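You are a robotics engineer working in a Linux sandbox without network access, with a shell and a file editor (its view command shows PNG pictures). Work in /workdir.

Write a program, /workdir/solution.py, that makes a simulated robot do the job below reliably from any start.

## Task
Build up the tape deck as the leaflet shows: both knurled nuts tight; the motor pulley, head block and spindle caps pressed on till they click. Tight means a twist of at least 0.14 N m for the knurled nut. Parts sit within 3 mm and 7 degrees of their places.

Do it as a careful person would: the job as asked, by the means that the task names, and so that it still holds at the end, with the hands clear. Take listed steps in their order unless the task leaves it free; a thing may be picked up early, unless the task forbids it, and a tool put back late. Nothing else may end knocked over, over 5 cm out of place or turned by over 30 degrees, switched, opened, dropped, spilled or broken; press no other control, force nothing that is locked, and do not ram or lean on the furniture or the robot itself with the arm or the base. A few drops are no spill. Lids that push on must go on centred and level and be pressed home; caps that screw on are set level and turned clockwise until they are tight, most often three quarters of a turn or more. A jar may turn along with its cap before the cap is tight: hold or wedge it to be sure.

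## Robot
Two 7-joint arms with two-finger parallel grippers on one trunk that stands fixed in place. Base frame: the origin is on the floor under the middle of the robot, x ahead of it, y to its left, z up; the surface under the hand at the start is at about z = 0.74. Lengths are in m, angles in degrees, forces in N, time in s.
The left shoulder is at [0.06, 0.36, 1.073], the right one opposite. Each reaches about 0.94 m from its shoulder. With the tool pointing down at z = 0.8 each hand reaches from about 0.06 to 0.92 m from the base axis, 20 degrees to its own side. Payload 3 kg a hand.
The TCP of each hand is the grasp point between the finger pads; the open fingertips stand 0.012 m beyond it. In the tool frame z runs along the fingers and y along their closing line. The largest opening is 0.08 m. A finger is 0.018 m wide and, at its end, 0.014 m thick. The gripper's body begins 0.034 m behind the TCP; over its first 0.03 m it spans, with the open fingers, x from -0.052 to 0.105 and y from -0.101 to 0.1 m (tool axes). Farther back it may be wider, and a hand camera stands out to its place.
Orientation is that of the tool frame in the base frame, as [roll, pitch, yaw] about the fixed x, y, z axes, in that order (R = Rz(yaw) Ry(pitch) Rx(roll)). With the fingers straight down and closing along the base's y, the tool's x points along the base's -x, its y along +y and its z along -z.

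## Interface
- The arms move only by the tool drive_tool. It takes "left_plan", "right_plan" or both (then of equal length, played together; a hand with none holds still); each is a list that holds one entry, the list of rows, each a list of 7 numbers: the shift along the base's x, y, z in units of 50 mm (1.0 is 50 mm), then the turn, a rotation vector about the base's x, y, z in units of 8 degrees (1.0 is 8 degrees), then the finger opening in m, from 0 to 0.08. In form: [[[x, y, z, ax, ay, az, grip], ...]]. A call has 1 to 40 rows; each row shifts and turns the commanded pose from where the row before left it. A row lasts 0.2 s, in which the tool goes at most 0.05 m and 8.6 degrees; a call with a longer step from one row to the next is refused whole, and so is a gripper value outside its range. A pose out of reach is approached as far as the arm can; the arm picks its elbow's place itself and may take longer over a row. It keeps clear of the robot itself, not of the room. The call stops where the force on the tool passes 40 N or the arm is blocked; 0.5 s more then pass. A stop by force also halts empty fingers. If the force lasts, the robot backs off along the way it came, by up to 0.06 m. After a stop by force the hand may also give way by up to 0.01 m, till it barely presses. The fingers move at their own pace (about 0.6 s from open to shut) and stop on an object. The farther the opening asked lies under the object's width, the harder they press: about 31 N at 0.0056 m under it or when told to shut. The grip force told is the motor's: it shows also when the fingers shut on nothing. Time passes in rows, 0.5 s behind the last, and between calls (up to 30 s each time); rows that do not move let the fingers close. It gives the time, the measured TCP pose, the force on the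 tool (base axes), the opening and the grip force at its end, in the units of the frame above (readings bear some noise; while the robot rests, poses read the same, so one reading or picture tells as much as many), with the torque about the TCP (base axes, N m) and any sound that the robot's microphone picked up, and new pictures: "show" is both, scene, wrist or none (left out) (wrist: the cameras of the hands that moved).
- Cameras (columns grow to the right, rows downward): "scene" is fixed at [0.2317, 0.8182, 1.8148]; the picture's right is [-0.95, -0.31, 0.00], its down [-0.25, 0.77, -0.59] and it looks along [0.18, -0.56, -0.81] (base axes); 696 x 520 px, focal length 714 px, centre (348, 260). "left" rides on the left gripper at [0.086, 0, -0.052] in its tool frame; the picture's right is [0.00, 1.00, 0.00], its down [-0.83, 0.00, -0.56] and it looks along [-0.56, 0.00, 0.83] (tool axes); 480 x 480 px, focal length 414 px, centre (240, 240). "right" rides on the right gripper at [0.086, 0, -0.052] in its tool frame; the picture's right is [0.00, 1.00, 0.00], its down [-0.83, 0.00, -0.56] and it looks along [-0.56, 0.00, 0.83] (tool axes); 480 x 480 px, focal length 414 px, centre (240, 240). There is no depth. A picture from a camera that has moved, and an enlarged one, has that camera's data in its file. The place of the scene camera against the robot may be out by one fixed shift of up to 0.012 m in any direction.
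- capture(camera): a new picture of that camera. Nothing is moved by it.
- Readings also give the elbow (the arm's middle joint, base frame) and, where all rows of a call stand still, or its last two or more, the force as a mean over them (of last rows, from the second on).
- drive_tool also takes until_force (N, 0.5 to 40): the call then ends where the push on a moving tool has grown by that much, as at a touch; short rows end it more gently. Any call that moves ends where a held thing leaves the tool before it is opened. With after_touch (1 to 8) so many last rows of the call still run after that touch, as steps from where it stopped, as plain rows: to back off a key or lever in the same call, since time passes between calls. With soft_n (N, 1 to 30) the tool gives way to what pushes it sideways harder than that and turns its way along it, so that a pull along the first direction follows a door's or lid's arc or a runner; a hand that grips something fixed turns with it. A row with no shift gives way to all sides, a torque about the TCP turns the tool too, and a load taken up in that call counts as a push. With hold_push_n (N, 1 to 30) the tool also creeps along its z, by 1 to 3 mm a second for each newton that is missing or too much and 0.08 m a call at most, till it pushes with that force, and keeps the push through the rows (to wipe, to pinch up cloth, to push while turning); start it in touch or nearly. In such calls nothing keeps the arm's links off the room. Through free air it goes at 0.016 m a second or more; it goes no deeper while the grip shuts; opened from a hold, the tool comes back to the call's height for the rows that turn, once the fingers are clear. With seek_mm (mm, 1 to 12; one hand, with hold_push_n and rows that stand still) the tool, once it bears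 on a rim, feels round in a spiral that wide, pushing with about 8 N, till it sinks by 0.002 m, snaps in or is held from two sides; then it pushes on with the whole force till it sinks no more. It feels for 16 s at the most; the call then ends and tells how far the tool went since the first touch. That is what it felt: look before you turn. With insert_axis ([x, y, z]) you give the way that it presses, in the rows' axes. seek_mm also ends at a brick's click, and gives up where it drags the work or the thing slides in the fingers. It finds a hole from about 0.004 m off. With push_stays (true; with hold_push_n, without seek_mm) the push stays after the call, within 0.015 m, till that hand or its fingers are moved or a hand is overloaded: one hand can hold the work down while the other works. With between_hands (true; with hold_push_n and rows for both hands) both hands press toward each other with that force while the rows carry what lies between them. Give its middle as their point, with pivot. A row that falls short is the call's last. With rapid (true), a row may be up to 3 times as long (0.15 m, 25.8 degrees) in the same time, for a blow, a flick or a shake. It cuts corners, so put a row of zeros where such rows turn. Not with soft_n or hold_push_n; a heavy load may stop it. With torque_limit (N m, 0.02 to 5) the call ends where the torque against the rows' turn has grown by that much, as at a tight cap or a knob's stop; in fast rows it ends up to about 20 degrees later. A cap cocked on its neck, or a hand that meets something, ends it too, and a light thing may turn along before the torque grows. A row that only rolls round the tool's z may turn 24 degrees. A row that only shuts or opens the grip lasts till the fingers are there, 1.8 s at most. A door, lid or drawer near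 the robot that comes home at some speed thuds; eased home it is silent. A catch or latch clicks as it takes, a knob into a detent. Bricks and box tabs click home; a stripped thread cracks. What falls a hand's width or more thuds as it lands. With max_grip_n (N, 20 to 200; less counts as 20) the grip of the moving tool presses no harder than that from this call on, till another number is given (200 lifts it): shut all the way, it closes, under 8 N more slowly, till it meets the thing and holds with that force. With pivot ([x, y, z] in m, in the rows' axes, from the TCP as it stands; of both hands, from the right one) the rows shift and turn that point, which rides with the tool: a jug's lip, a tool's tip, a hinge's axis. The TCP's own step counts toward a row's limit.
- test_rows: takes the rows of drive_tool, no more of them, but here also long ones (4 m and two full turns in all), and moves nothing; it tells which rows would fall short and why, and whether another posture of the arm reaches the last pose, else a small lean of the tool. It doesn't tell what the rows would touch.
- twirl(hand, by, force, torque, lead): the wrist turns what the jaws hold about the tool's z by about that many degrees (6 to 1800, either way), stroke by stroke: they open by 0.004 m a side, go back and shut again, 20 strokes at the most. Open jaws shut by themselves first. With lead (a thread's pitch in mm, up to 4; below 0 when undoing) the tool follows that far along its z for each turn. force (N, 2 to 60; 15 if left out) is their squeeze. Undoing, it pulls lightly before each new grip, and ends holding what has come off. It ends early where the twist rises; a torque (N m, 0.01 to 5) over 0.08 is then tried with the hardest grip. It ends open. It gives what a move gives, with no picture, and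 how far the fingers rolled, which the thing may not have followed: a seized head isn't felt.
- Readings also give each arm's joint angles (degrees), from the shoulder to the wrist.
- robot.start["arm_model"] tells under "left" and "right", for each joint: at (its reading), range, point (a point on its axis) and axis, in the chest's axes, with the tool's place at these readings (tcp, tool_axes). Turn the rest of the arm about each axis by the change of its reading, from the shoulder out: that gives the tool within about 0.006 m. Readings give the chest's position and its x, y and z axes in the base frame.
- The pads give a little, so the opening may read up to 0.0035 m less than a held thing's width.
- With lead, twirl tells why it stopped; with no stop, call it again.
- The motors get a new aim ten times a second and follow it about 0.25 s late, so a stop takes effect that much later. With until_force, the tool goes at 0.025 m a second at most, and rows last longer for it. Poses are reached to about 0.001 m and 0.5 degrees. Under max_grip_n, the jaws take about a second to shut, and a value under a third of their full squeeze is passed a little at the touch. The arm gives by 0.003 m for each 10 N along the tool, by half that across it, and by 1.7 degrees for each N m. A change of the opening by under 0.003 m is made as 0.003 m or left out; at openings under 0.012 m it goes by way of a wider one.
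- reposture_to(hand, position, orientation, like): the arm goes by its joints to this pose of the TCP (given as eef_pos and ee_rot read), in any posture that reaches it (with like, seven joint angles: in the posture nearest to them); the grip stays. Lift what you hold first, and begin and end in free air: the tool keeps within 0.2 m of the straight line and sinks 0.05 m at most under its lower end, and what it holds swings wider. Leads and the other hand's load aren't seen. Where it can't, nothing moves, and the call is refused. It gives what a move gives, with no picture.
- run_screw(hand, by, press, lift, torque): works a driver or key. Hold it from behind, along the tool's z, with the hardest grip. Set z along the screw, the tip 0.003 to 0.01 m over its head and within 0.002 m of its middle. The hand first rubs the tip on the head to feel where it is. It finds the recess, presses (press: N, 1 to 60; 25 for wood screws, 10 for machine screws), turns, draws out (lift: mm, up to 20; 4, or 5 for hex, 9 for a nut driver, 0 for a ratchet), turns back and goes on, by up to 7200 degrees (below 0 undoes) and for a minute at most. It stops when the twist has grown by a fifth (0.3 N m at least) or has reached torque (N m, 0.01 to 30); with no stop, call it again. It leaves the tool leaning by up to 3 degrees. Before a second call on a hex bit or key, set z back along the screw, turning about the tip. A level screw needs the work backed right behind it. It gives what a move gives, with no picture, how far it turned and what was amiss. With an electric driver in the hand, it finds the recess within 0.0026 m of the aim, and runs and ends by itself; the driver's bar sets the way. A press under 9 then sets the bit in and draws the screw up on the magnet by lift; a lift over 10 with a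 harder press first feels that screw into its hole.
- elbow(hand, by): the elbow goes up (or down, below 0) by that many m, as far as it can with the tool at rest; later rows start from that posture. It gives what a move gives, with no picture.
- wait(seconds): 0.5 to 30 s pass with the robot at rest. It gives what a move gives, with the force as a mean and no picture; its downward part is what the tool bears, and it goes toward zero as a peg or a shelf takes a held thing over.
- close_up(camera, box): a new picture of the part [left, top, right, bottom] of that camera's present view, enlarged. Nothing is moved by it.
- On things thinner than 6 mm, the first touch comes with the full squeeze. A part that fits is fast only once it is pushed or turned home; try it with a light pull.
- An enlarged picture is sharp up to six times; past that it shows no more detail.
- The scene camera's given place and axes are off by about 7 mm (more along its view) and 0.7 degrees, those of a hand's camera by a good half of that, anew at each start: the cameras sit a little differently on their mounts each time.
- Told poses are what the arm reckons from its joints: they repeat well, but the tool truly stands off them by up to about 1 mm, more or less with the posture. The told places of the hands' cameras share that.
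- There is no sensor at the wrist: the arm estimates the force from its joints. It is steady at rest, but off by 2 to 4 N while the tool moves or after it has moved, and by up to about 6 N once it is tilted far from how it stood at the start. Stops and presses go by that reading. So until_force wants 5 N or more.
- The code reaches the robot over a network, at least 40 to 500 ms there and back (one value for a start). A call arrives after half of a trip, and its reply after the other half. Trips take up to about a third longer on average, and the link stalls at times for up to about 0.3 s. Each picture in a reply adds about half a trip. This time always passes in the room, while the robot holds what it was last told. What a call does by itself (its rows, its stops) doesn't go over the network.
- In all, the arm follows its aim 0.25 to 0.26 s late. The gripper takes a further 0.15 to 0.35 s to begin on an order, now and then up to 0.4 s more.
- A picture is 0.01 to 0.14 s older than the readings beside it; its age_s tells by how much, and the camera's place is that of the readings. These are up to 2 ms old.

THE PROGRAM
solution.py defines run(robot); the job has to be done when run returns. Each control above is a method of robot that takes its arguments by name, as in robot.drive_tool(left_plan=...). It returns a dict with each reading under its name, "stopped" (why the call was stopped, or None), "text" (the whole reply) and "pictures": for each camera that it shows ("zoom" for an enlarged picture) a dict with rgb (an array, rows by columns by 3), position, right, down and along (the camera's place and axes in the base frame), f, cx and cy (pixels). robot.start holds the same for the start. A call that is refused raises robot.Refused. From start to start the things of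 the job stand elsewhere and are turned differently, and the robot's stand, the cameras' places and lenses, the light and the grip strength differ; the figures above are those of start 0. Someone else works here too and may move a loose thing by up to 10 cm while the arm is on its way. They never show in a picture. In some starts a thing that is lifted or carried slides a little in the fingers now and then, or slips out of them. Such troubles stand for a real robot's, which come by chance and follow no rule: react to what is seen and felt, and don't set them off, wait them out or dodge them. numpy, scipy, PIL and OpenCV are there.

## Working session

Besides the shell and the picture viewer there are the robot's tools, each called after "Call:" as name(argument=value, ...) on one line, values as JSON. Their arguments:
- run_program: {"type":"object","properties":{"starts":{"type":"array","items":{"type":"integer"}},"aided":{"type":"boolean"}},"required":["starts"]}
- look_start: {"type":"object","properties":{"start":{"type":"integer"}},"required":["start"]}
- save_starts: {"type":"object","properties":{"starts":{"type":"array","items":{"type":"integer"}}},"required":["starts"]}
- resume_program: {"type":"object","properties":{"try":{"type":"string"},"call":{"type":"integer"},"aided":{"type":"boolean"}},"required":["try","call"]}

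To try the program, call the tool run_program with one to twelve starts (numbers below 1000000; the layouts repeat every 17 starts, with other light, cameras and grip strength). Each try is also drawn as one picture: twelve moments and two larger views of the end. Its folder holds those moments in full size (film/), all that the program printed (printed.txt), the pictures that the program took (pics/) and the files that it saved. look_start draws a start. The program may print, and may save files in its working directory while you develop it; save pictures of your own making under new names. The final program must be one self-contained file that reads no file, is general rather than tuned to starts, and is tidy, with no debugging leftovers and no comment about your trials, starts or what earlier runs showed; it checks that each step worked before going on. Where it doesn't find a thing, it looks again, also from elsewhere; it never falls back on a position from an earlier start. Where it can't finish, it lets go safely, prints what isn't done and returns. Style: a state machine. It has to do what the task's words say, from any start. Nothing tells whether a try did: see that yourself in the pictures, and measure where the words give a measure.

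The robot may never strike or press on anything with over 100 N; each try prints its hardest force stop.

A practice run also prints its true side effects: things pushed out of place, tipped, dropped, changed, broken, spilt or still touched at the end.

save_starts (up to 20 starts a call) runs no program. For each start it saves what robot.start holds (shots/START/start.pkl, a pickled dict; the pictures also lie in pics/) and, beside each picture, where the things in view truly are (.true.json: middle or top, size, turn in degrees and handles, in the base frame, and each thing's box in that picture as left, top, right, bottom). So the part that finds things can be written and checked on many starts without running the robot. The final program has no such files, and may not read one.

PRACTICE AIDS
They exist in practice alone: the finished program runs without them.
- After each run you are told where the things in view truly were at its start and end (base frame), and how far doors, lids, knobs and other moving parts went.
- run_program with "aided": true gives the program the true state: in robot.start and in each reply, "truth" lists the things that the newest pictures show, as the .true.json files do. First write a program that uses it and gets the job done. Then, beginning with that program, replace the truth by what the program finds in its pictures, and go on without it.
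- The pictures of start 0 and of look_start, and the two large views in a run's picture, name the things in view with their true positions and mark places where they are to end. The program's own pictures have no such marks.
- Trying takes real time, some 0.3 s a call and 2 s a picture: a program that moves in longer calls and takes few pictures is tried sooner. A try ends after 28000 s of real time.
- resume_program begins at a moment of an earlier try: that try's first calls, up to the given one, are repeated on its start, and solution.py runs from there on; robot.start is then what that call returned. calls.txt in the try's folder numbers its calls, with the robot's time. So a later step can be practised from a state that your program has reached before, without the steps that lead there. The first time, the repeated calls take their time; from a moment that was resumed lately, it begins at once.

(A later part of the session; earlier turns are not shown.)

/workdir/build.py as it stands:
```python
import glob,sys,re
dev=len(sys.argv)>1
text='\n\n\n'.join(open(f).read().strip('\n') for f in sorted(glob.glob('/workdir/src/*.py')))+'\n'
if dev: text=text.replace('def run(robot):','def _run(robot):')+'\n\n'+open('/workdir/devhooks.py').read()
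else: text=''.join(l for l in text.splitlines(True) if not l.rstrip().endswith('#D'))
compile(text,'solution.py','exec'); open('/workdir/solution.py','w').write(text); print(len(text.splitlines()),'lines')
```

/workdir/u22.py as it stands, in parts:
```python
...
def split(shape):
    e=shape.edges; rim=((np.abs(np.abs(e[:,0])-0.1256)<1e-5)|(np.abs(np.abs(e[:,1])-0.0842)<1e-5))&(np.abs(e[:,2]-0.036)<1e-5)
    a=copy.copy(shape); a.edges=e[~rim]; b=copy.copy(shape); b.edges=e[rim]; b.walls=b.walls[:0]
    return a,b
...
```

Call:
run_program(starts=[140,141,142,143,144,145,146,147,148,149])

```text
start 140: the program ran to its end; ended at 947 s after 695 calls; force stops 0; side effects: none; picture: runs/038_start140/film.png
truly, at the start (base frame, m): tape deck middle [0.515, 0.087, 0.785], turned 25.0 degrees; brass flywheel middle [0.376, -0.096, 0.771], turned -128.0 degrees; idler wheel middle [0.393, -0.212, 0.76], turned -117.0 degrees; reel table middle [0.509, -0.15, 0.763], turned -170.0 degrees; guide roller middle [0.571, -0.196, 0.759], turned 47.0 degrees; reel table middle [0.605, -0.128, 0.763], turned -90.0 degrees; guide roller middle [0.558, -0.266, 0.747], turned 14.0 degrees; head plate middle [0.525, 0.375, 0.775], turned -1.0 degrees; pinch roller middle [0.661, 0.335, 0.759], turned -79.0 degrees; motor pulley middle [0.493, -0.205, 0.758], turned 162.0 degrees; spindle cap middle [0.662, -0.285, 0.749], turned -179.0 degrees; spindle cap middle [0.638, -0.18, 0.758], turned 122.0 degrees; head block middle [0.384, 0.333, 0.76], turned -21.0 degrees; knurled nut middle [0.596, 0.297, 0.757], turned 13.0 degrees; knurled nut middle [0.666, 0.221, 0.747], turned 28.0 degrees; wheel board middle [0.54, -0.17, 0.748], turned -90.0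 degrees
truly, at the end (base frame, m): tape deck middle [0.515, 0.087, 0.785], turned 25.0 degrees; brass flywheel middle [0.552, 0.06, 0.801], turned 11.0 degrees; idler wheel middle [0.533, 0.102, 0.79], turned 150.0 degrees; reel table middle [0.509, -0.15, 0.763], turned -170.0 degrees; guide roller middle [0.571, -0.196, 0.759], turned 47.0 degrees; reel table middle [0.605, -0.128, 0.763], turned -90.0 degrees; guide roller middle [0.558, -0.266, 0.747], turned 14.0 degrees; head plate middle [0.535, 0.043, 0.811], turned 25.0 degrees; pinch roller middle [0.661, 0.335, 0.759], turned -79.0 degrees; motor pulley middle [0.521, 0.126, 0.791], turned -85.0 degrees; spindle cap middle [0.662, -0.285, 0.749], turned -179.0 degrees; spindle cap middle [0.638, -0.18, 0.758], turned 122.0 degrees; head block middle [0.384, 0.333, 0.76], turned -21.0 degrees; knurled nut middle [0.596, 0.297, 0.757], turned 13.0 degrees; knurled nut middle [0.538, 0.284, 0.757], turned -94.0 degrees
fit: the part has slipped out of the fingers
pick: the fingers did not shut on the part as meant
pick: the fingers did not shut on the part as meant
pick: the fingers did not shut on the part as meant
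pick: the fingers did not shut on the part as meant
pick: the fingers did not shut on the part as meant
pick: the fingers did not shut on the part as meant
pick: the fingers did not shut on the part as meant
pick: the fingers did not shut on the part as meant
pick: the fingers did not shut on the part as meant
pick: the fingers did not shut on the part as meant
pick: the fingers did not shut on the part as meant
pick: the fingers did not shut on the part as meant
set_down: the part has slipped out of the fingers
pick: the fingers did not shut on the part as meant
pick: the fingers did not shut on the part as meant
Not done: knurled nut, knurled nut, pinch roller, head block, guide roller, guide roller, reel table, reel table, spindle cap, spindle cap

start 141: the program ran to its end; ended at 1179 s after 644 calls; force stops 0; side effects: none; picture: runs/038_start141/film.png
truly, at the start (base frame, m): tape deck middle [0.575, 0.081, 0.785], turned 153.0 degrees; brass flywheel middle [0.438, -0.115, 0.773], turned 4.0 degrees; idler wheel middle [0.441, -0.176, 0.76], turned -95.0 degrees; reel table middle [0.526, -0.129, 0.763], turned -108.0 degrees; guide roller middle [0.548, -0.198, 0.759], turned -76.0 degrees; reel table middle [0.564, -0.251, 0.763], turned -85.0 degrees; guide roller middle [0.728, -0.103, 0.759], turned 3.0 degrees; head plate middle [0.565, 0.381, 0.775], turned 0.0 degrees; pinch roller middle [0.579, 0.328, 0.759], turned 155.0 degrees; motor pulley middle [0.685, -0.181, 0.758], turned 76.0 degrees; spindle cap middle [0.616, -0.181, 0.758], turned 131.0 degrees; spindle cap middle [0.579, -0.197, 0.758], turned 77.0 degrees; head block middle [0.708, 0.371, 0.76], turned 177.0 degrees; knurled nut middle [0.495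, 0.264, 0.757], turned 119.0 degrees; knurled nut middle [0.691, 0.291, 0.757], turned -67.0 degrees; deck parts board middle [0.565, 0.346, 0.751], turned -90.0 degrees
truly, at the end (base frame, m): tape deck middle [0.575, 0.081, 0.785], turned 153.0 degrees; brass flywheel middle [0.574, 0.127, 0.801], turned -43.0 degrees; idler wheel middle [0.552, 0.086, 0.79], turned 130.0 degrees; reel table middle [0.626, -0.003, 0.807], turned -166.0 degrees; guide roller middle [0.476, 0.136, 0.812], turned 7.0 degrees; reel table middle [0.476, 0.073, 0.807], turned 157.0 degrees; guide roller middle [0.677, 0.032, 0.812], turned -85.0 degrees; head plate middle [0.597, 0.123, 0.811], turned 153.0 degrees; pinch roller middle [0.581, 0.14, 0.812], turned -163.0 degrees; motor pulley middle [0.54, 0.063, 0.791], turned -51.0 degrees; spindle cap middle [0.626, -0.003, 0.828], turned 132.0 degrees; spindle cap middle [0.476, 0.074, 0.828], turned 139.0 degrees; head block middle [0.621, 0.1, 0.814], turned 152.0 degrees; knurled nut middle [0.52, 0.163, 0.81], turned 145.0 degrees; knurled nut middle [0.673, 0.085, 0.81], turned -105.0 degrees
The tape deck is built up.

start 142: the program ran to its end; ended at 1426 s after 719 calls; force stops 0; side effects: none; picture: runs/038_start142/film.png
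truly, at the start (base frame, m): tape deck middle [0.511, 0.041, 0.785], turned -97.0 degrees; brass flywheel middle [0.41, -0.148, 0.773], turned -179.0 degrees; idler wheel middle [0.474, -0.262, 0.76], turned 22.0 degrees; reel table middle [0.384, -0.299, 0.763], turned 111.0 degrees; guide roller middle [0.628, -0.197, 0.759], turned 35.0 degrees; reel table middle [0.564, -0.152, 0.763], turned -117.0 degrees; guide roller middle [0.473, -0.203, 0.759], turned -172.0 degrees; head plate middle [0.476, 0.327, 0.775], turned 0.0 degrees; pinch roller middle [0.564, 0.23, 0.759], turned -122.0 degrees; motor pulley middle [0.508, -0.314, 0.748], turned -91.0 degrees; spindle cap middle [0.626, -0.145, 0.758], turned 98.0 degrees; spindle cap middle [0.608, -0.294, 0.758], turned 12.0 degrees; head block middle [0.616, 0.262, 0.76], turned -64.0 degrees; knurled nut middle [0.486, 0.223, 0.757], turned 21.0 degrees; knurled nut middle [0.433, 0.222, 0.757], turned -155.0 degrees; deck parts board middle [0.476, 0.292, 0.751], turned -90.0 degrees
truly, at the end (base frame, m): tape deck middle [0.509, 0.042, 0.785], turned -96.0 degrees; brass flywheel middle [0.467, 0.024, 0.801], turned 135.0 degrees; idler wheel middle [0.513, 0.019, 0.79], turned -5.0 degrees; reel table middle [0.551, -0.048, 0.807], turned 84.0 degrees; guide roller middle [0.494, -0.07, 0.812], turned -19.0 degrees; head plate middle [0.462, 0.047, 0.811], turned -96.0 degrees; pinch roller middle [0.452, 0.026, 0.812], turned -8.0 degrees; motor pulley middle [0.539, 0.016, 0.791], turned -178.0 degrees; spindle cap middle [0.57, 0.119, 0.828], turned 141.0 degrees; spindle cap middle [0.551, -0.048, 0.828], turned 106.0 degrees; head block middle [0.475, 0.078, 0.814], turned -96.0 degrees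; knurled nut middle [0.471, 0.132, 0.81], turned 53.0 degrees; putty tin middle [0.57, -0.475, 0.757], turned -100.0 degrees
The tape deck is built up.

start 143: the program ran to its end; ended at 1206 s after 693 calls; force stops 0; side effects: none; picture: runs/038_start143/film.png
truly, at the start (base frame, m): tape deck middle [0.557, 0.088, 0.785], turned -92.0 degrees; brass flywheel middle [0.422, -0.075, 0.771], turned -89.0 degrees; idler wheel middle [0.388, -0.244, 0.76], turned -67.0 degrees; reel table middle [0.491, -0.123, 0.763], turned -180.0 degrees; guide roller middle [0.604, -0.235, 0.759], turned -139.0 degrees; reel table middle [0.605, -0.128, 0.763], turned -90.0 degrees; guide roller middle [0.656, -0.09, 0.759], turned 33.0 degrees; head plate middle [0.54, 0.365, 0.775], turned 0.0 degrees; pinch roller middle [0.65, 0.313, 0.759], turned 170.0 degrees; motor pulley middle [0.559, -0.141, 0.758], turned -113.0 degrees; spindle cap middle [0.681, -0.208, 0.758], turned 124.0 degrees; spindle cap middle [0.632, -0.179, 0.758], turned 154.0 degrees; head block middle [0.386, 0.358, 0.76], turned 135.0 degrees; knurled nut middle [0.625, 0.273, 0.757], turned -117.0 degrees; knurled nut middle [0.663, 0.246, 0.757], turned -123.0 degrees; wheel board middle [0.54, -0.17, 0.748], turned -90.0 degrees
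truly, at the end (base frame, m): tape deck middle [0.556, 0.088, 0.785], turned -92.0 degrees; brass flywheel middle [0.515, 0.067, 0.801], turned -133.0 degrees; idler wheel middle [0.562, 0.065, 0.79], turned 51.0 degrees; reel table middle [0.604, 0.002, 0.807], turned 159.0 degrees; guide roller middle [0.549, -0.026, 0.812], turned 156.0 degrees; reel table middle [0.611, 0.169, 0.807], turned -33.0 degrees; guide roller middle [0.557, 0.201, 0.812], turned 30.0 degrees; head plate middle [0.508, 0.089, 0.811], turned -92.0 degrees; pinch roller middle [0.5, 0.067, 0.812], turned 88.0 degrees; motor pulley middle [0.587, 0.064, 0.791], turned -167.0 degrees; spindle cap middle [0.605, 0.002, 0.828], turned 141.0 degrees; spindle cap middle [0.611, 0.17, 0.828], turned -147.0 degrees; head block middle [0.518, 0.121, 0.814], turned -92.0 degrees; knurled nut middle [0.511, 0.175, 0.81], turned -5.0 degrees; knurled nut middle [0.505, 0.003, 0.81], turned -102.0 degrees
The tape deck is built up.

start 144: the program ran to its end; ended at 1383 s after 675 calls; force stops 0; side effects: none; picture: runs/038_start144/film.png
truly, at the start (base frame, m): tape deck middle [0.592, 0.103, 0.785], turned -172.0 degrees; brass flywheel middle [0.646, -0.119, 0.773], turned 42.0 degrees; idler wheel middle [0.429, -0.193, 0.758], turned 51.0 degrees; reel table middle [0.563, -0.056, 0.763], turned 83.0 degrees; guide roller middle [0.739, -0.167, 0.759], turned -159.0 degrees; reel table middle [0.623, -0.202, 0.763], turned -68.0 degrees; guide roller middle [0.726, -0.041, 0.759], turned -31.0 degrees; head plate middle [0.589, 0.406, 0.775], turned -6.0 degrees; pinch roller middle [0.546, 0.298, 0.759], turned -163.0 degrees; motor pulley middle [0.492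, -0.213, 0.752], turned -94.0 degrees; spindle cap middle [0.445, -0.132, 0.758], turned 135.0 degrees; spindle cap middle [0.571, -0.127, 0.758], turned -169.0 degrees; head block middle [0.561, 0.352, 0.76], turned -24.0 degrees; knurled nut middle [0.445, 0.348, 0.757], turned -153.0 degrees; knurled nut middle [0.466, 0.432, 0.757], turned -126.0 degrees; wheel board middle [0.59, -0.12, 0.748], turned -90.0 degrees
truly, at the end (base frame, m): tape deck middle [0.591, 0.103, 0.785], turned -172.0 degrees; brass flywheel middle [0.563, 0.14, 0.801], turned 131.0 degrees; idler wheel middle [0.57, 0.094, 0.79], turned 163.0 degrees; reel table middle [0.682, 0.064, 0.807], turned 61.0 degrees; guide roller middle [0.479, 0.09, 0.812], turned -84.0 degrees; reel table middle [0.515, 0.04, 0.807], turned -46.0 degrees; guide roller middle [0.702, 0.122, 0.812], turned 123.0 degrees; head plate middle [0.584, 0.151, 0.811], turned -172.0 degrees; pinch roller middle [0.561, 0.155, 0.812], turned -134.0 degrees; motor pulley middle [0.574, 0.068, 0.791], turned 166.0 degrees; spindle cap middle [0.515, 0.04, 0.828], turned -136.0 degrees; spindle cap middle [0.682, 0.064, 0.828], turned -152.0 degrees; head block middle [0.617, 0.146, 0.814], turned -172.0 degrees; knurled nut middle [0.669, 0.163, 0.81], turned 145.0 degrees; knurled nut middle [0.499, 0.138, 0.81], turned 129.0 degrees
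The tape deck is built up.

start 145: the program ran to its end; ended at 1633 s after 775 calls; force stops 0; side effects: none; picture: runs/038_start145/film.png
truly, at the start (base frame, m): tape deck middle [0.61, 0.18, 0.785], turned -90.0 degrees; brass flywheel middle [0.437, -0.046, 0.773], turned -143.0 degrees; idler wheel middle [0.45, -0.146, 0.76], turned -68.0 degrees; reel table middle [0.572, -0.153, 0.763], turned -175.0 degrees; guide roller middle [0.732, -0.081, 0.759], turned -63.0 degrees; reel table middle [0.685, 0.006, 0.763], turned -115.0 degrees; guide roller middle [0.605, -0.082, 0.759], turned -137.0 degrees; head plate middle [0.59, 0.465, 0.775], turned 0.0 degrees; pinch roller middle [0.65, 0.534, 0.75], turned 4.0 degrees; motor pulley middle [0.511, -0.06, 0.758], turned 139.0 degrees; spindle cap middle [0.793, -0.145, 0.747], turned -71.0 degrees; spindle cap middle [0.508, -0.124, 0.758], turned 32.0 degrees; head block middle [0.52, 0.323, 0.751], turned 3.0 degrees; knurled nut middle [0.439, 0.381, 0.757], turned -87.0 degrees; knurled nut middle [0.525, 0.416, 0.757], turned 126.0 degrees; wheel board middle [0.59, -0.07, 0.748], turned -90.0 degrees
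truly, at the end (base frame, m): tape deck middle [0.609, 0.18, 0.785], turned -90.0 degrees; brass flywheel middle [0.569, 0.158, 0.801], turned -163.0 degrees; idler wheel middle [0.615, 0.158, 0.79], turned -8.0 degrees; reel table middle [0.661, 0.096, 0.807], turned 117.0 degrees; guide roller middle [0.606, 0.067, 0.812], turned -2.0 degrees; reel table middle [0.661, 0.264, 0.807], turned -104.0 degrees; guide roller middle [0.606, 0.293, 0.812], turned -97.0 degrees; head plate middle [0.56, 0.18, 0.811], turned -90.0 degrees; pinch roller middle [0.553, 0.158, 0.812], turned -20.0 degrees; motor pulley middle [0.641, 0.158, 0.791], turned -22.0 degrees; spindle cap middle [0.661, 0.096, 0.828], turned -169.0 degrees; spindle cap middle [0.661, 0.264, 0.828], turned 52.0 degrees; head block middle [0.569, 0.212, 0.814], turned -90.0 degrees; knurled nut middle [0.561, 0.094, 0.81], turned -149.0 degrees; knurled nut middle [0.561, 0.266, 0.81], turned 176.0 degrees
The tape deck is built up.

start 146: the program ran to its end; ended at 1643 s after 795 calls; force stops 0; side effects: none; picture: runs/038_start146/film.png
truly, at the start (base frame, m): tape deck middle [0.45, -0.013, 0.785], turned 35.0 degrees; brass flywheel middle [0.324, -0.211, 0.773], turned -119.0 degrees; idler wheel middle [0.278, -0.296, 0.757], turned -173.0 degrees; reel table middle [0.42, -0.228, 0.763], turned -90.0 degrees; guide roller middle [0.381, -0.292, 0.759], turned -148.0 degrees; reel table middle [0.396, -0.361, 0.762], turned -53.0 degrees; guide roller middle [0.515, -0.243, 0.759], turned -179.0 degrees; head plate middle [0.44, 0.265, 0.775], turned 0.0 degrees; pinch roller middle [0.385, 0.207, 0.759], turned -10.0 degrees; motor pulley middle [0.559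, -0.158, 0.748], turned 128.0 degrees; spindle cap middle [0.303, -0.398, 0.747], turned 80.0 degrees; spindle cap middle [0.608, -0.35, 0.747], turned 82.0 degrees; head block middle [0.575, 0.23, 0.76], turned 64.0 degrees; knurled nut middle [0.435, 0.202, 0.757], turned -134.0 degrees; knurled nut middle [0.389, 0.167, 0.757], turned -169.0 degrees; putty tin middle [0.52, -0.525, 0.757], turned -100.0 degrees
truly, at the end (base frame, m): tape deck middle [0.449, -0.013, 0.785], turned 35.0 degrees; brass flywheel middle [0.49, -0.033, 0.801], turned -14.0 degrees; idler wheel middle [0.464, 0.005, 0.79], turned -27.0 degrees; reel table middle [0.351, -0.018, 0.807], turned 1.0 degrees; guide roller middle [0.358, -0.079, 0.812], turned -85.0 degrees; reel table middle [0.489, 0.078, 0.807], turned -97.0 degrees; guide roller middle [0.544, 0.049, 0.812], turned 144.0 degrees; head plate middle [0.476, -0.052, 0.811], turned 34.0 degrees; pinch roller middle [0.499, -0.046, 0.812], turned -134.0 degrees; motor pulley middle [0.449, 0.026, 0.791], turned 136.0 degrees; spindle cap middle [0.35, -0.018, 0.828], turned 101.0 degrees; spindle cap middle [0.488, 0.078, 0.828], turned -140.0 degrees; head block middle [0.445, -0.062, 0.814], turned 35.0 degrees; knurled nut middle [0.547, -0.003, 0.81], turned 162.0 degrees; knurled nut middle [0.406, -0.101, 0.81], turned 105.0 degrees; putty tin middle [0.52, -0.525, 0.757], turned -100.0 degrees
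set_down: the left arm finds no way
The tape deck is built up.

start 147: the program ran to its end; ended at 1298 s after 719 calls; force stops 0; side effects: none; picture: runs/038_start147/film.png
truly, at the start (base frame, m): tape deck middle [0.56, -0.02, 0.785], turned -90.0 degrees; brass flywheel middle [0.376, -0.225, 0.771], turned -80.0 degrees; idler wheel middle [0.432, -0.297, 0.76], turned -146.0 degrees; reel table middle [0.656, -0.348, 0.763], turned 117.0 degrees; guide roller middle [0.613, -0.353, 0.759], turned -131.0 degrees; reel table middle [0.637, -0.206, 0.763], turned -23.0 degrees; guide roller middle [0.583, -0.298, 0.759], turned -107.0 degrees; head plate middle [0.544, 0.266, 0.775], turned -2.0 degrees; pinch roller middle [0.619, 0.207, 0.759], turned -52.0 degrees; motor pulley middle [0.694, -0.283, 0.758], turned -100.0 degrees; spindle cap middle [0.456, -0.242, 0.758], turned 135.0 degrees; spindle cap middle [0.557, -0.33, 0.758], turned -86.0 degrees; head block middle [0.363, 0.204, 0.751], turned -72.0 degrees; knurled nut middle [0.398, 0.277, 0.757], turned -58.0 degrees; knurled nut middle [0.548, 0.197, 0.757], turned 136.0 degrees; deck parts board middle [0.543, 0.231, 0.751], turned -92.0 degrees
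truly, at the end (base frame, m): tape deck middle [0.558, -0.02, 0.785], turned -90.0 degrees; brass flywheel middle [0.519, -0.042, 0.801], turned 81.0 degrees; idler wheel middle [0.565, -0.041, 0.79], turned -58.0 degrees; reel table middle [0.61, -0.103, 0.807], turned 35.0 degrees; guide roller middle [0.556, -0.133, 0.812], turned -116.0 degrees; reel table middle [0.61, 0.064, 0.807], turned -137.0 degrees; guide roller middle [0.555, 0.093, 0.812], turned -132.0 degrees; head plate middle [0.51, -0.02, 0.811], turned -90.0 degrees; pinch roller middle [0.502, -0.041, 0.812], turned -32.0 degrees; motor pulley middle [0.591, -0.041, 0.791], turned -27.0 degrees; spindle cap middle [0.61, 0.065, 0.828], turned -5.0 degrees; spindle cap middle [0.611, -0.103, 0.828], turned -46.0 degrees; head block middle [0.519, 0.012, 0.814], turned -90.0 degrees; knurled nut middle [0.511, -0.106, 0.81], turned -178.0 degrees; knurled nut middle [0.51, 0.066, 0.81], turned 115.0 degrees
The tape deck is built up.

start 148: the program ran to its end; ended at 1643 s after 799 calls; force stops 0; side effects: none; picture: runs/038_start148/film.png
truly, at the start (base frame, m): tape deck middle [0.642, 0.14, 0.785], turned -12.0 degrees; brass flywheel middle [0.479, -0.035, 0.771], turned -130.0 degrees; idler wheel middle [0.785, -0.201, 0.757], turned 31.0 degrees; reel table middle [0.647, -0.073, 0.763], turned 147.0 degrees; guide roller middle [0.523, -0.095, 0.759], turned 110.0 degrees; reel table middle [0.724, -0.067, 0.763], turned 4.0 degrees; guide roller middle [0.682, -0.164, 0.759], turned -92.0 degrees; head plate middle [0.64, 0.415, 0.775], turned 0.0 degrees; pinch roller middle [0.765, 0.322, 0.759], turned 2.0 degrees; motor pulley middle [0.556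, -0.186, 0.758], turned 160.0 degrees; spindle cap middle [0.641, -0.243, 0.747], turned -83.0 degrees; spindle cap middle [0.591, -0.237, 0.747], turned -175.0 degrees; head block middle [0.516, 0.286, 0.757], turned 89.0 degrees; knurled nut middle [0.612, 0.298, 0.757], turned -167.0 degrees; knurled nut middle [0.708, 0.493, 0.749], turned -3.0 degrees; deck parts board middle [0.64, 0.38, 0.751], turned -90.0 degrees
truly, at the end (base frame, m): tape deck middle [0.641, 0.14, 0.785], turned -13.0 degrees; brass flywheel middle [0.654, 0.096, 0.801], turned -155.0 degrees; idler wheel middle [0.664, 0.141, 0.79], turned -148.0 degrees; reel table middle [0.571, 0.209, 0.807], turned -125.0 degrees; guide roller middle [0.53, 0.161, 0.812], turned 150.0 degrees; reel table middle [0.735, 0.172, 0.807], turned -180.0 degrees; guide roller middle [0.751, 0.112, 0.812], turned -38.0 degrees; head plate middle [0.63, 0.092, 0.811], turned -13.0 degrees; pinch roller middle [0.65, 0.08, 0.812], turned -51.0 degrees; motor pulley middle [0.67, 0.167, 0.791], turned 68.0 degrees; spindle cap middle [0.734, 0.172, 0.828], turned 26.0 degrees; spindle cap middle [0.57, 0.209, 0.828], turned -52.0 degrees; head block middle [0.601, 0.108, 0.814], turned -12.0 degrees; knurled nut middle [0.547, 0.112, 0.81], turned -91.0 degrees; knurled nut middle [0.715, 0.074, 0.81], turned 132.0 degrees
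The tape deck is built up.

start 149: the program ran to its end; ended at 1492 s after 870 calls; force stops 0; side effects: none; picture: runs/038_start149/film.png
truly, at the start (base frame, m): tape deck middle [0.661, 0.187, 0.785], turned -90.0 degrees; brass flywheel middle [0.581, -0.013, 0.773], turned -67.0 degrees; idler wheel middle [0.665, -0.04, 0.76], turned -5.0 degrees; reel table middle [0.492, -0.096, 0.763], turned -60.0 degrees; guide roller middle [0.635, -0.088, 0.759], turned 176.0 degrees; reel table middle [0.729, 0.008, 0.763], turned 131.0 degrees; guide roller middle [0.62, -0.156, 0.747], turned 95.0 degrees; head plate middle [0.618, 0.465, 0.775], turned 5.0 degrees; pinch roller middle [0.757, 0.373, 0.759], turned -73.0 degrees; motor pulley middle [0.568, -0.076, 0.758], turned -118.0 degrees; spindle cap middle [0.768, -0.112, 0.758], turned 110.0 degrees; spindle cap middle [0.77, -0.056, 0.758], turned 151.0 degrees; head block middle [0.642, 0.377, 0.76], turned -89.0 degrees; knurled nut middle [0.745, 0.415, 0.757], turned -49.0 degrees; knurled nut middle [0.573, 0.342, 0.757], turned -62.0 degrees; putty tin middle [0.72, -0.325, 0.757], turned -100.0 degrees
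truly, at the end (base frame, m): tape deck middle [0.66, 0.186, 0.785], turned -90.0 degrees; brass flywheel middle [0.62, 0.165, 0.801], turned -8.0 degrees; idler wheel middle [0.666, 0.164, 0.79], turned 5.0 degrees; reel table middle [0.712, 0.102, 0.807], turned 130.0 degrees; guide roller middle [0.657, 0.299, 0.812], turned 107.0 degrees; reel table middle [0.712, 0.27, 0.807], turned 141.0 degrees; guide roller middle [0.657, 0.074, 0.812], turned -69.0 degrees; head plate middle [0.612, 0.187, 0.811], turned -90.0 degrees; pinch roller middle [0.604, 0.165, 0.812], turned -65.0 degrees; motor pulley middle [0.692, 0.164, 0.791], turned -90.0 degrees; spindle cap middle [0.712, 0.102, 0.828], turned -170.0 degrees; spindle cap middle [0.712, 0.27, 0.828], turned -160.0 degrees; head block middle [0.621, 0.219, 0.814], turned -90.0 degrees; knurled nut middle [0.612, 0.1, 0.81], turned -180.0 degrees; knurled nut middle [0.612, 0.272, 0.81], turned -44.0 degrees
pick: the guide roller has moved
inspect: the guide roller is not where it was seen
The tape deck is built up.
```

View /workdir/runs/038_start142/film.png

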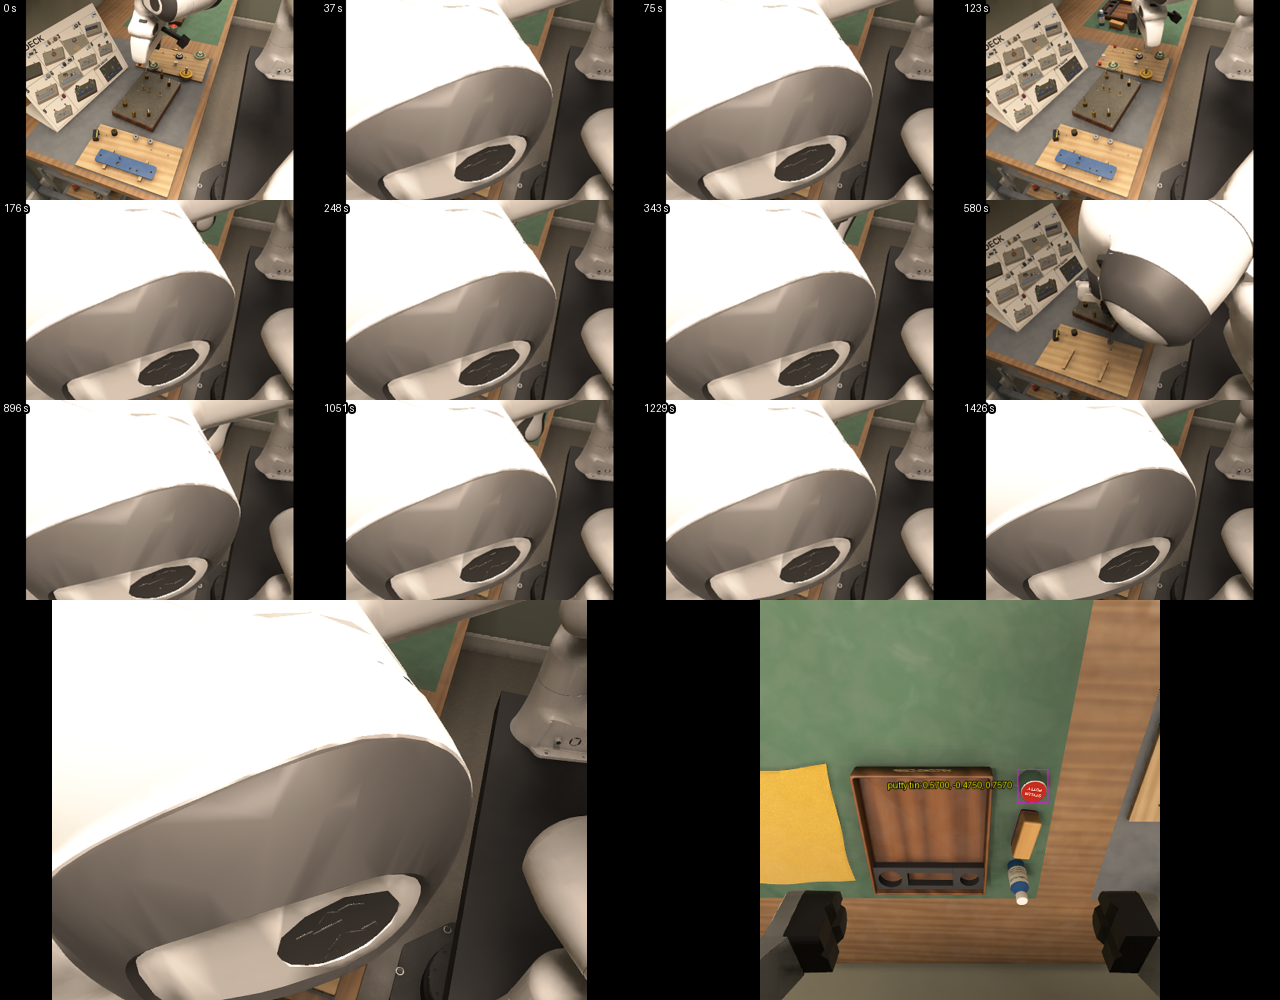

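```bash
cd /workdir; cat u25.py; cat u20.py; ls runs/038_start140 | head; ls runs/038_start140/pics | wc -l; ls runs/038_start142/film; python u25.py 038_start140 380 620 | cut -c1-170 | head -150
```

```text
from off import *
import sys
r=sys.argv[1]; t0,t1=map(float,sys.argv[2:4])
names={int(l.split()[0]):(float(l.split()[1]),l.split()[3]) for l in open(rundir(r)+'/calls.txt') if l[0].isdigit()}
pf=dict(zip(piccalls(r),picfiles(r))); skip=0
for c,(t,n) in names.items():
    if not t0<t<t1 or n=='test_rows': continue
    if n=='close_up' and any(names.get(c-k,(0,0))[1]=='capture' and all(names.get(c-k+j,(0,0))[1]=='close_up' for j in (1,2,3,4)) for k in (1,2,3,4)): continue
    if c in pf:
        f=pf[c]; d=json.load(open(f[:-4]+'.json')); v=S.View({**d,'rgb':np.zeros((2,2,3),np.uint8)},S.Mount(),0.08); T=v.tool
        print('\n',c,t,n,os.path.basename(f),T[:3,3].round(3),'lean %.0f'%np.degrees(np.arcsin(T[2,0])),'yaw %.0f'%np.degrees(S.split_rotation(T[:3,:3])[1]),end=' | ')
    else: print(c,t,n[:5],end='; ')
from u15 import *
np.set_printoptions(precision=2,suppress=True)
def replay(r):
    job=types.SimpleNamespace(arms=[types.SimpleNamespace(mount=S.Mount()) for _ in range(2)])
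    names={int(l.split()[0]):l.split()[3] for l in open(rundir(r)+'/calls.txt') if l[0].isdigit()}
    views=sviews(r,0,130,job); b=S.Bench(); b.find_deck(views[:8]); b.calibrate(views,[a.mount for a in job.arms])
    return job,b,views
if __name__=='__main__':
    r='031_start121'; job,b,views=replay(r); print(len(views))
    b.build_up(S.SEATS[:1]); seat=S.SEATS[1]; ims=[]
    for c in (195,208,221,234):
        arm=job.arms['right' in os.path.basename(picfile(r,c))]
        v=view(r,c,arm,0.02); z=view(r,c+1,arm,0.02)
        exp=b.seat_pose(seat); deck=b.deck_in(v,[(seat.kind.shape,exp)]); exp=deck@S.invert(b.deck)@exp
        for first in (4,2,0):
            seen=S.examine(seat.kind,exp,[z],[(b.assembly,deck)],np.r_[0.3*MM,0.3*MM,3*MM,2*DEG,2*DEG,DEG],(8,5,3.5,2.5,1.5,1,0.7,0.5)[first:],0.08*MM)
            print(c,first,'%.2f'%seen.support,S.twist_between(exp,seen.pose)[:3]*1e3,S.tilt_of(seen.pose)/DEG)
        ims+=[overlay(v,[(b.assembly,deck)]),overlay(z,[(seat.kind.shape,exp)]),overlay(z,[(seat.kind.shape,seen.pose)])]
    mont(ims[:6],'/tmp/m.png',3,480)
calls.txt
film
film.png
pics
printed.txt
solution.py
576
00_0s.png
01_37s.png
02_75s.png
03_123s.png
04_176s.png
05_248s.png
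06_343s.png
07_580s.png
08_896s.png
09_1051s.png
10_1229s.png
11_1426s.png
318 380.6 repos; 319 381.9 drive; 
 320 381.9 close_up 353_zoom.png [ 0.395 -0.212  0.813] lean -0 yaw 0 | 321 382.9 drive; 322 386.4 drive; 
 323 386.4 close_up 356_zoom.png [ 0.392 -0.212  0.774] lean -0 yaw 0 | 324 388.0 drive; 325 389.8 drive; 327 393.4 drive; 328 394.4 drive; 
 329 394.4 close_up 362_zoom.png [0.531 0.099 0.854] lean 0 yaw -66 | 
 330 394.8 capture 363_left.png [0.531 0.1   0.854] lean 0 yaw -66 | 331 395.8 drive; 
 332 395.9 capture 365_left.png [0.532 0.102 0.828] lean -0 yaw -65 | 333 400.2 drive; 334 402.0 drive; 335 403.8 drive; 
 336 403.8 capture 370_left.png [0.532 0.103 0.851] lean -0 yaw -65 | 
 337 403.9 close_up 371_zoom.png [0.532 0.103 0.851] lean -0 yaw -65 | 339 407.5 drive; 
 340 407.6 close_up 374_zoom.png [0.526 0.374 0.895] lean -0 yaw -58 | 342 411.0 drive; 
 343 411.1 close_up 377_zoom.png [0.521 0.376 0.895] lean -0 yaw -148 | 345 417.5 drive; 
 346 417.6 close_up 380_zoom.png [0.532 0.379 0.809] lean 0 yaw -1 | 347 418.5 drive; 348 422.0 drive; 
 349 422.1 close_up 383_zoom.png [0.527 0.376 0.77 ] lean -0 yaw -1 | 350 424.2 drive; 351 426.1 drive; 353 429.6 drive; 354 430.3 drive; 
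 355 430.4 close_up 390_zoom.png [0.537 0.045 0.862] lean 0 yaw 24 | 
 356 430.8 capture 391_left.png [0.537 0.045 0.862] lean 0 yaw 24 | 357 431.9 drive; 
 358 431.9 capture 393_left.png [0.537 0.045 0.836] lean -0 yaw 24 | 359 436.7 drive; 360 437.8 drive; 361 439.6 drive; 
 362 439.6 capture 397_left.png [0.537 0.045 0.856] lean -0 yaw 25 | 
 363 439.8 close_up 398_zoom.png [0.537 0.045 0.856] lean -0 yaw 25 | 365 442.3 drive; 
 366 442.4 close_up 401_zoom.png [0.666 0.221 0.88 ] lean 0 yaw 17 | 368 445.9 drive; 
 369 445.9 close_up 404_zoom.png [0.664 0.217 0.882] lean -0 yaw -73 | 371 459.7 drive; 
 372 459.8 close_up 408_zoom.png [0.664 0.226 0.796] lean 45 yaw 90 | 373 460.6 drive; 374 464.2 drive; 
 375 464.2 close_up 411_zoom.png [0.666 0.226 0.759] lean 45 yaw 90 | 376 465.6 drive; 377 466.7 drive; 378 467.7 drive; 379 470.2 drive; 381 472.7 drive; 
 382 472.7 close_up 418_zoom.png [0.665 0.227 0.881] lean 0 yaw 77 | 384 476.2 drive; 
 385 476.2 close_up 421_zoom.png [0.667 0.219 0.881] lean 0 yaw -13 | 387 486.7 drive; 
 388 486.8 close_up 425_zoom.png [0.661 0.218 0.798] lean -25 yaw -135 | 389 487.7 drive; 390 491.2 drive; 
 391 491.2 close_up 428_zoom.png [0.67  0.223 0.757] lean -25 yaw -135 | 392 492.6 drive; 393 493.8 drive; 394 494.9 drive; 395 497.5 drive; 397 499.3 drive; 398 500.6 re
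 399 500.6 close_up 436_zoom.png [0.667 0.22  0.879] lean 0 yaw -133 | 401 504.1 drive; 
 402 504.2 close_up 439_zoom.png [0.67  0.219 0.881] lean -0 yaw -43 | 404 512.4 drive; 
 405 512.4 close_up 443_zoom.png [0.662 0.22  0.798] lean -20 yaw -105 | 406 513.3 drive; 407 516.8 drive; 
 408 516.9 close_up 446_zoom.png [0.667 0.225 0.758] lean -20 yaw -105 | 409 518.2 drive; 410 519.4 drive; 411 520.3 drive; 412 522.9 drive; 414 524.5 drive; 
 415 524.5 close_up 453_zoom.png [0.666 0.222 0.879] lean -0 yaw -103 | 417 528.0 drive; 
 418 528.1 close_up 456_zoom.png [0.669 0.22  0.881] lean 0 yaw -13 | 420 539.4 drive; 
 421 539.5 close_up 460_zoom.png [0.662 0.22  0.798] lean -25 yaw -165 | 422 540.4 drive; 423 543.9 drive; 
 424 544.0 close_up 463_zoom.png [0.67  0.22  0.757] lean -25 yaw -165 | 425 545.3 drive; 426 546.5 drive; 427 547.4 drive; 428 550.0 drive; 430 551.8 drive; 
 431 551.8 close_up 470_zoom.png [0.666 0.22  0.88 ] lean 0 yaw -163 | 433 555.3 drive; 
 434 555.3 close_up 473_zoom.png [0.668 0.217 0.88 ] lean -0 yaw -73 | 436 563.6 drive; 
 437 563.6 close_up 476_zoom.png [0.661 0.222 0.799] lean -25 yaw -135 | 438 564.5 drive; 439 568.1 drive; 
 440 568.1 close_up 480_zoom.png [0.668 0.222 0.757] lean -25 yaw -135 | 441 569.5 drive; 442 570.6 drive; 443 571.8 drive; 444 574.3 drive; 446 576.2 drive; 
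 447 576.2 close_up 487_zoom.png [0.664 0.221 0.879] lean -0 yaw -133 | 449 579.9 drive; 
 450 579.9 close_up 490_zoom.png [0.667 0.219 0.88 ] lean 0 yaw -43 | 452 590.2 drive; 
 453 590.2 close_up 493_zoom.png [0.661 0.221 0.799] lean 45 yaw 30 | 454 591.1 drive; 455 594.7 drive; 
 456 594.7 close_up 496_zoom.png [0.664 0.217 0.759] lean 45 yaw 30 | 457 596.1 drive; 458 597.2 drive; 459 598.1 drive; 460 600.7 drive; 462 603.1 drive; 
 463 603.1 close_up 504_zoom.png [0.666 0.221 0.881] lean 0 yaw 17 | 465 606.6 drive; 
 466 606.7 close_up 507_zoom.png [0.66  0.215 0.882] lean 0 yaw -73 | 468 619.1 drive; 
 469 619.1 close_up 510_zoom.png [0.66  0.223 0.796] lean 45 yaw 90 | 
```

```bash
cd /workdir && cat > u29.py <<'E'
import sys,glob,cv2,numpy as np,os
from PIL import Image
def montage(files,out,cols,size):
    ims=[]
    for f in files:
        im=np.array(Image.open(f).convert('RGB').resize((size,size))); cv2.putText(im,os.path.basename(f)[:-4],(4,16),0,0.5,(255,0,255),2); ims.append(im)
    while len(ims)%cols: ims.append(0*ims[0])
    Image.fromarray(np.vstack([np.hstack(ims[i:i+cols]) for i in range(0,len(ims),cols)])).save(out)
if __name__=='__main__':
    r=sys.argv[1]; fs=sorted(glob.glob(f'runs/{r}/pics/*.png'),key=lambda f:int(os.path.basename(f).split('_')[0]))
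    if sys.argv[2]=='end': montage([f for f in fs if 'zoom' not in f][-3:],'/tmp/end.png',3,480)
    else: montage([f for f in fs if str(int(os.path.basename(f).split('_')[0])) in sys.argv[2:]],'/tmp/m.png',4,360)
E
python u29.py 038_start142 end; python u29.py 038_start140 401 404 408 411 418 421 425 428 436 439 443 446; python u25.py 038_start140 620 950 | grep -v "lean -\?0 " | cut -c1-150
```

```text
470 620.1 drive; 471 623.6 drive; 
 472 623.7 close_up 513_zoom.png [0.662 0.222 0.758] lean 45 yaw 90 | 473 625.2 drive; 474 626.3 drive; 475 627.5 drive; 476 630.0 drive; 478 632.4 dr
 485 646.3 close_up 527_zoom.png [0.661 0.205 0.797] lean -15 yaw -105 | 486 647.2 drive; 487 650.7 drive; 
 488 650.8 close_up 530_zoom.png [0.665 0.211 0.756] lean -15 yaw -105 | 489 652.1 drive; 490 653.5 drive; 491 654.4 drive; 492 657.0 drive; 494 659.1
 552 754.0 close_up 597_zoom.png [0.662 0.207 0.796] lean 5 yaw -120 | 553 754.9 drive; 554 758.5 drive; 
 555 758.5 close_up 600_zoom.png [0.664 0.207 0.757] lean 5 yaw -120 | 556 760.0 drive; 557 761.2 drive; 558 762.3 drive; 559 764.9 drive; 561 766.5 d
 569 779.5 close_up 614_zoom.png [0.664 0.208 0.798] lean 35 yaw 0 | 570 780.4 drive; 571 784.0 drive; 
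 572 784.0 close_up 617_zoom.png [0.665 0.206 0.757] lean 35 yaw 0 | 573 785.4 drive; 574 787.1 drive; 576 793.2 drive; 577 794.4 drive; 579 799.5 dri
 580 799.6 capture 626_left.png [0.442 0.38  1.079] lean 34 yaw 0 | 586 801.7 drive; 
 587 801.7 capture 633_left.png [0.629 0.379 1.096] lean 17 yaw -0 | 593 804.1 drive; 
 594 804.1 capture 640_left.png [0.626 0.14  1.095] lean 17 yaw -0 | 600 806.2 drive; 
 601 806.3 capture 647_left.png [0.441 0.14  1.079] lean 34 yaw -0 | 607 809.9 drive; 608 811.5 repos; 610 813.7 drive; 
 611 813.8 capture 657_right.png [ 0.442 -0.33   1.081] lean 34 yaw 0 | 617 815.9 drive; 
 618 815.9 capture 664_right.png [ 0.627 -0.33   1.095] lean 17 yaw 0 | 624 818.2 drive; 625 819.6 repos; 
 626 819.6 capture 672_right.png [ 0.626 -0.1    1.096] lean 17 yaw 0 | 632 821.8 drive; 
 633 821.8 capture 679_right.png [ 0.442 -0.101  1.08 ] lean 34 yaw -0 | 639 840.8 drive; 
 671 905.4 close_up 719_zoom.png [0.537 0.298 0.806] lean 50 yaw 105 | 672 906.2 drive; 673 909.8 drive; 
 674 909.8 close_up 722_zoom.png [0.535 0.298 0.767] lean 50 yaw 105 | 675 911.2 drive; 676 912.4 drive; 677 913.5 drive; 678 915.9 drive; 680 918.5 d
 687 932.4 close_up 736_zoom.png [0.536 0.284 0.807] lean 45 yaw -105 | 688 933.3 drive; 689 937.0 drive; 
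 690 937.0 close_up 739_zoom.png [0.538 0.283 0.769] lean 44 yaw -105 | 691 938.4 drive; 692 939.5 drive; 694 945.1 drive; 695 946.6 repos; 
```

View /tmp/end.png

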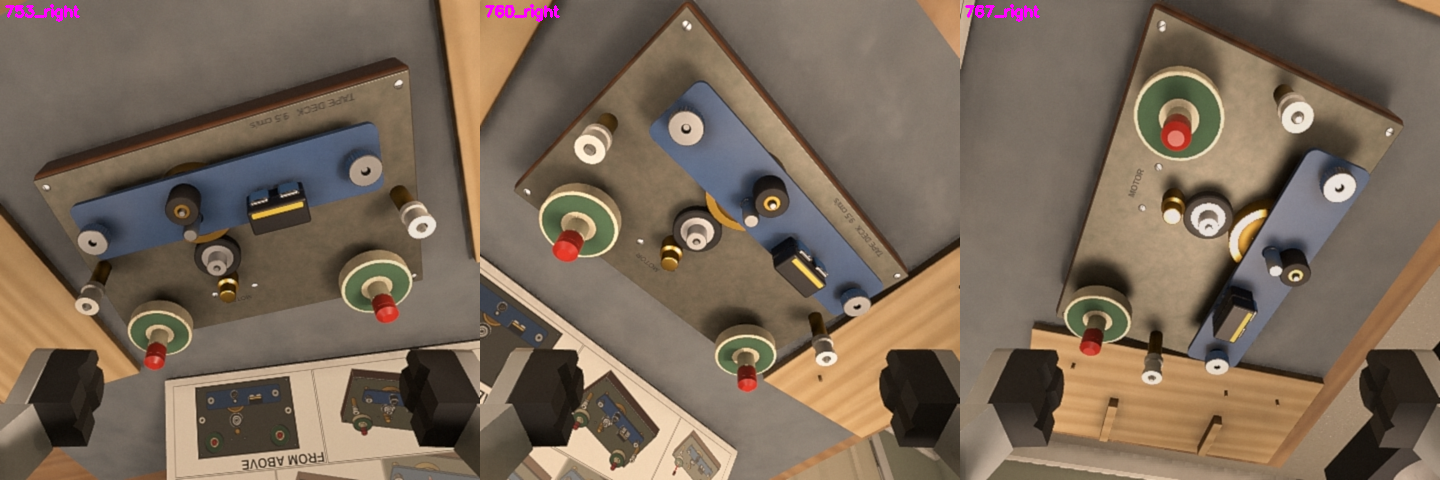

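View /tmp/m.png

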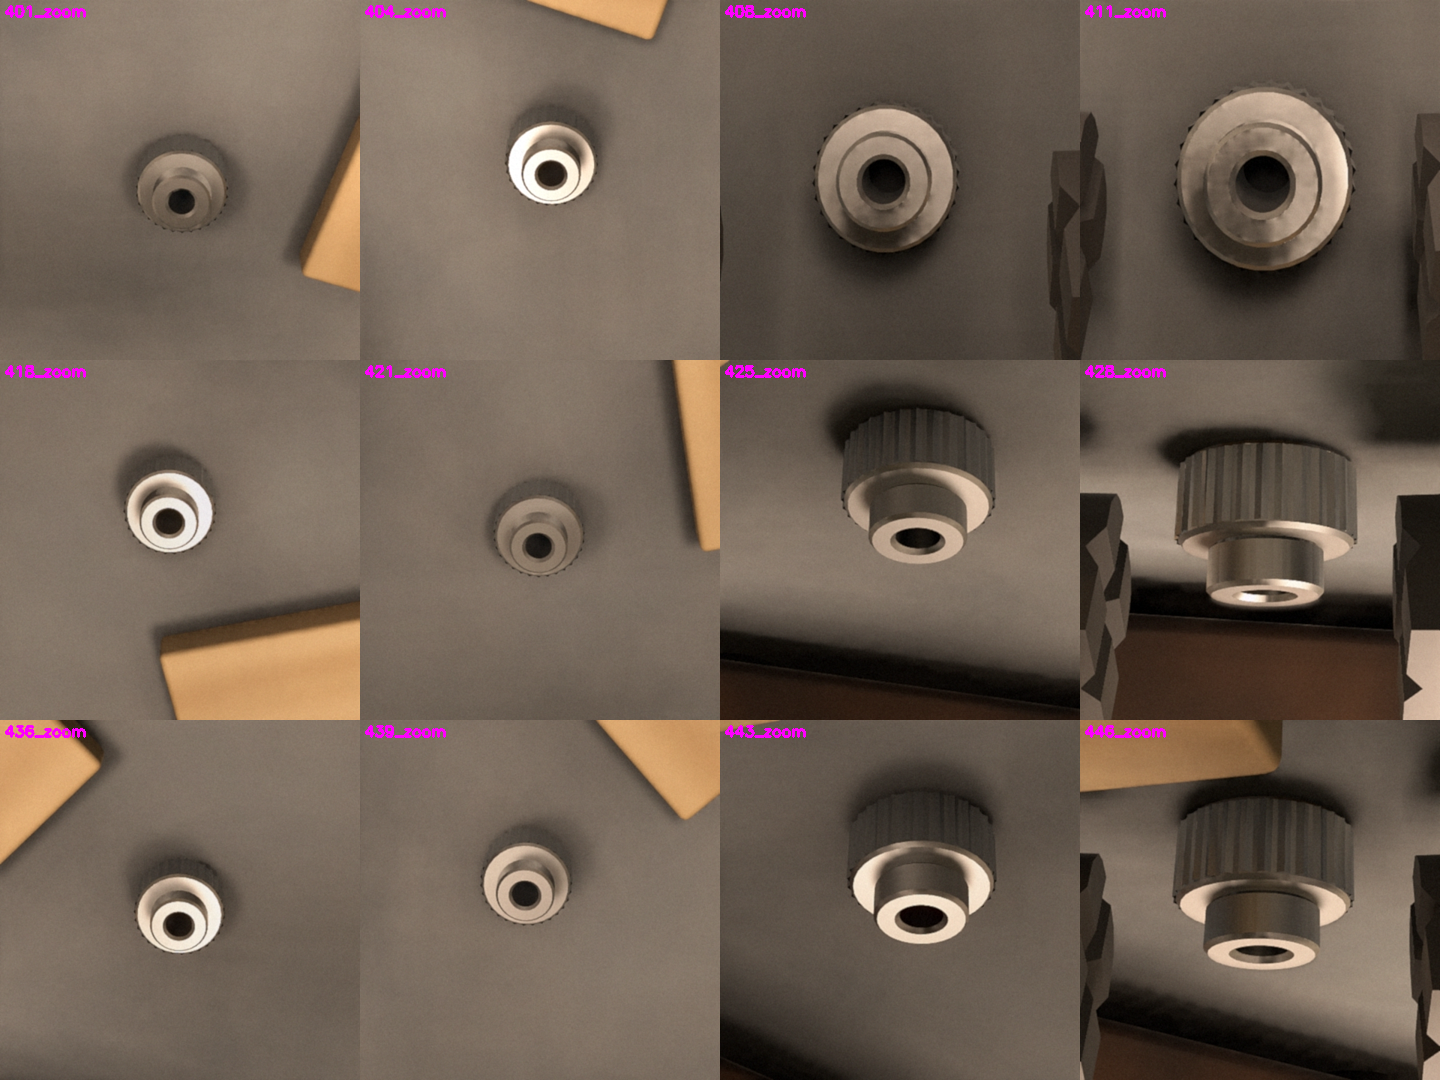

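```bash
cd /workdir && python build.py dev && grep -h "grasped" runs/0[23]*/log.txt | awk '{printf "%.1f %.0f\n",$2*1000,$3}' | awk '$1>13 && $1<19.5' | sort -n | awk '{k=sprintf("%.1f",int($1*2)/2); c[k]++} END{for(k in c) print k,c[k]}' | sort -n; grep -B6 "did not shut" runs/0[23]*/log.txt | grep -E "grasp|TROUBLE" | cut -c1-200 | head -30
```

```text
2516 lines
13.0 29
13.5 76
14.0 191
14.5 98
15.0 69
17.0 4
17.5 171
18.0 112
19.0 14
runs/022_start49/log.txt-  grasp left lean 35 yaw 108.1 w 0.0202 0.03645 held [ 2.315  0.    12.902] v 10.53
runs/022_start49/log.txt-  grasped 0.0234 42
runs/022_start49/log.txt:TROUBLE the fingers did not shut on the part as meant
runs/022_start49/log.txt-  grasp left lean 35 yaw 108.4 w 0.0202 0.03645 held [ 3.961  0.    14.378] v 8.901
runs/022_start49/log.txt-  grasped 0.023 42.3
runs/022_start49/log.txt:TROUBLE the fingers did not shut on the part as meant
runs/027_start83/log.txt-  grasped 0 31.9
runs/027_start83/log.txt:TROUBLE the fingers did not shut on the part as meant
runs/027_start83/log.txt-  grasp left lean 20 yaw 97.69 w 0.0049 0.0189 held [ -9.755 -21.754  24.971] v 13.97
runs/027_start83/log.txt-  grasped 0 33.1
runs/027_start83/log.txt:TROUBLE the fingers did not shut on the part as meant
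runs/027_start83/log.txt-  grasp left lean 0 yaw -82.34 w 0.0049 0.0189 held [ 16.994 -21.76   17.089] v 13.67
runs/027_start83/log.txt-  grasped 0 32.4
runs/027_start83/log.txt:TROUBLE the fingers did not shut on the part as meant
runs/027_start83/log.txt-  grasp left lean 25 yaw -82.29 w 0.0049 0.0189 held [-6.664 21.751 22.257] v 13.73
runs/027_start83/log.txt-  grasped 0 32.8
runs/027_start83/log.txt:TROUBLE the fingers did not shut on the part as meant
runs/027_start83/log.txt-  grasp left lean 0 yaw -62.22 w 0.0049 0.07682 held [-2.777 21.738 28.847] v 11.39
runs/027_start83/log.txt-  grasped 0 32.1
runs/027_start83/log.txt:TROUBLE the fingers did not shut on the part as meant
runs/027_start83/log.txt-  grasp left lean 20 yaw 98.45 w 0.0049 0.0189 held [-18.721  21.74    9.878] v 13.47
runs/027_start83/log.txt-  grasped 0 28.6
runs/027_start83/log.txt:TROUBLE the fingers did not shut on the part as meant
runs/028_start99/log.txt-  grasp left lean -29.99 yaw -92.24 w 0.036 0.05 held [-10.085   0.     16.885] v 14.01
runs/028_start99/log.txt-  grasped 0 20.8
runs/028_start99/log.txt:TROUBLE the fingers did not shut on the part as meant
runs/030_start111/log.txt-  grasp left lean 0 yaw -123.6 w 0.0049 0.0189 held [ -7.367 -18.865  29.078] v 13.87
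runs/030_start111/log.txt-  grasped 0 22.5
runs/030_start111/log.txt:TROUBLE the fingers did not shut on the part as meant
runs/030_start111/log.txt-  grasp left lean -20 yaw -123.5 w 0.0049 0.0189 held [  3.913 -18.832  29.833] v 13.51
```

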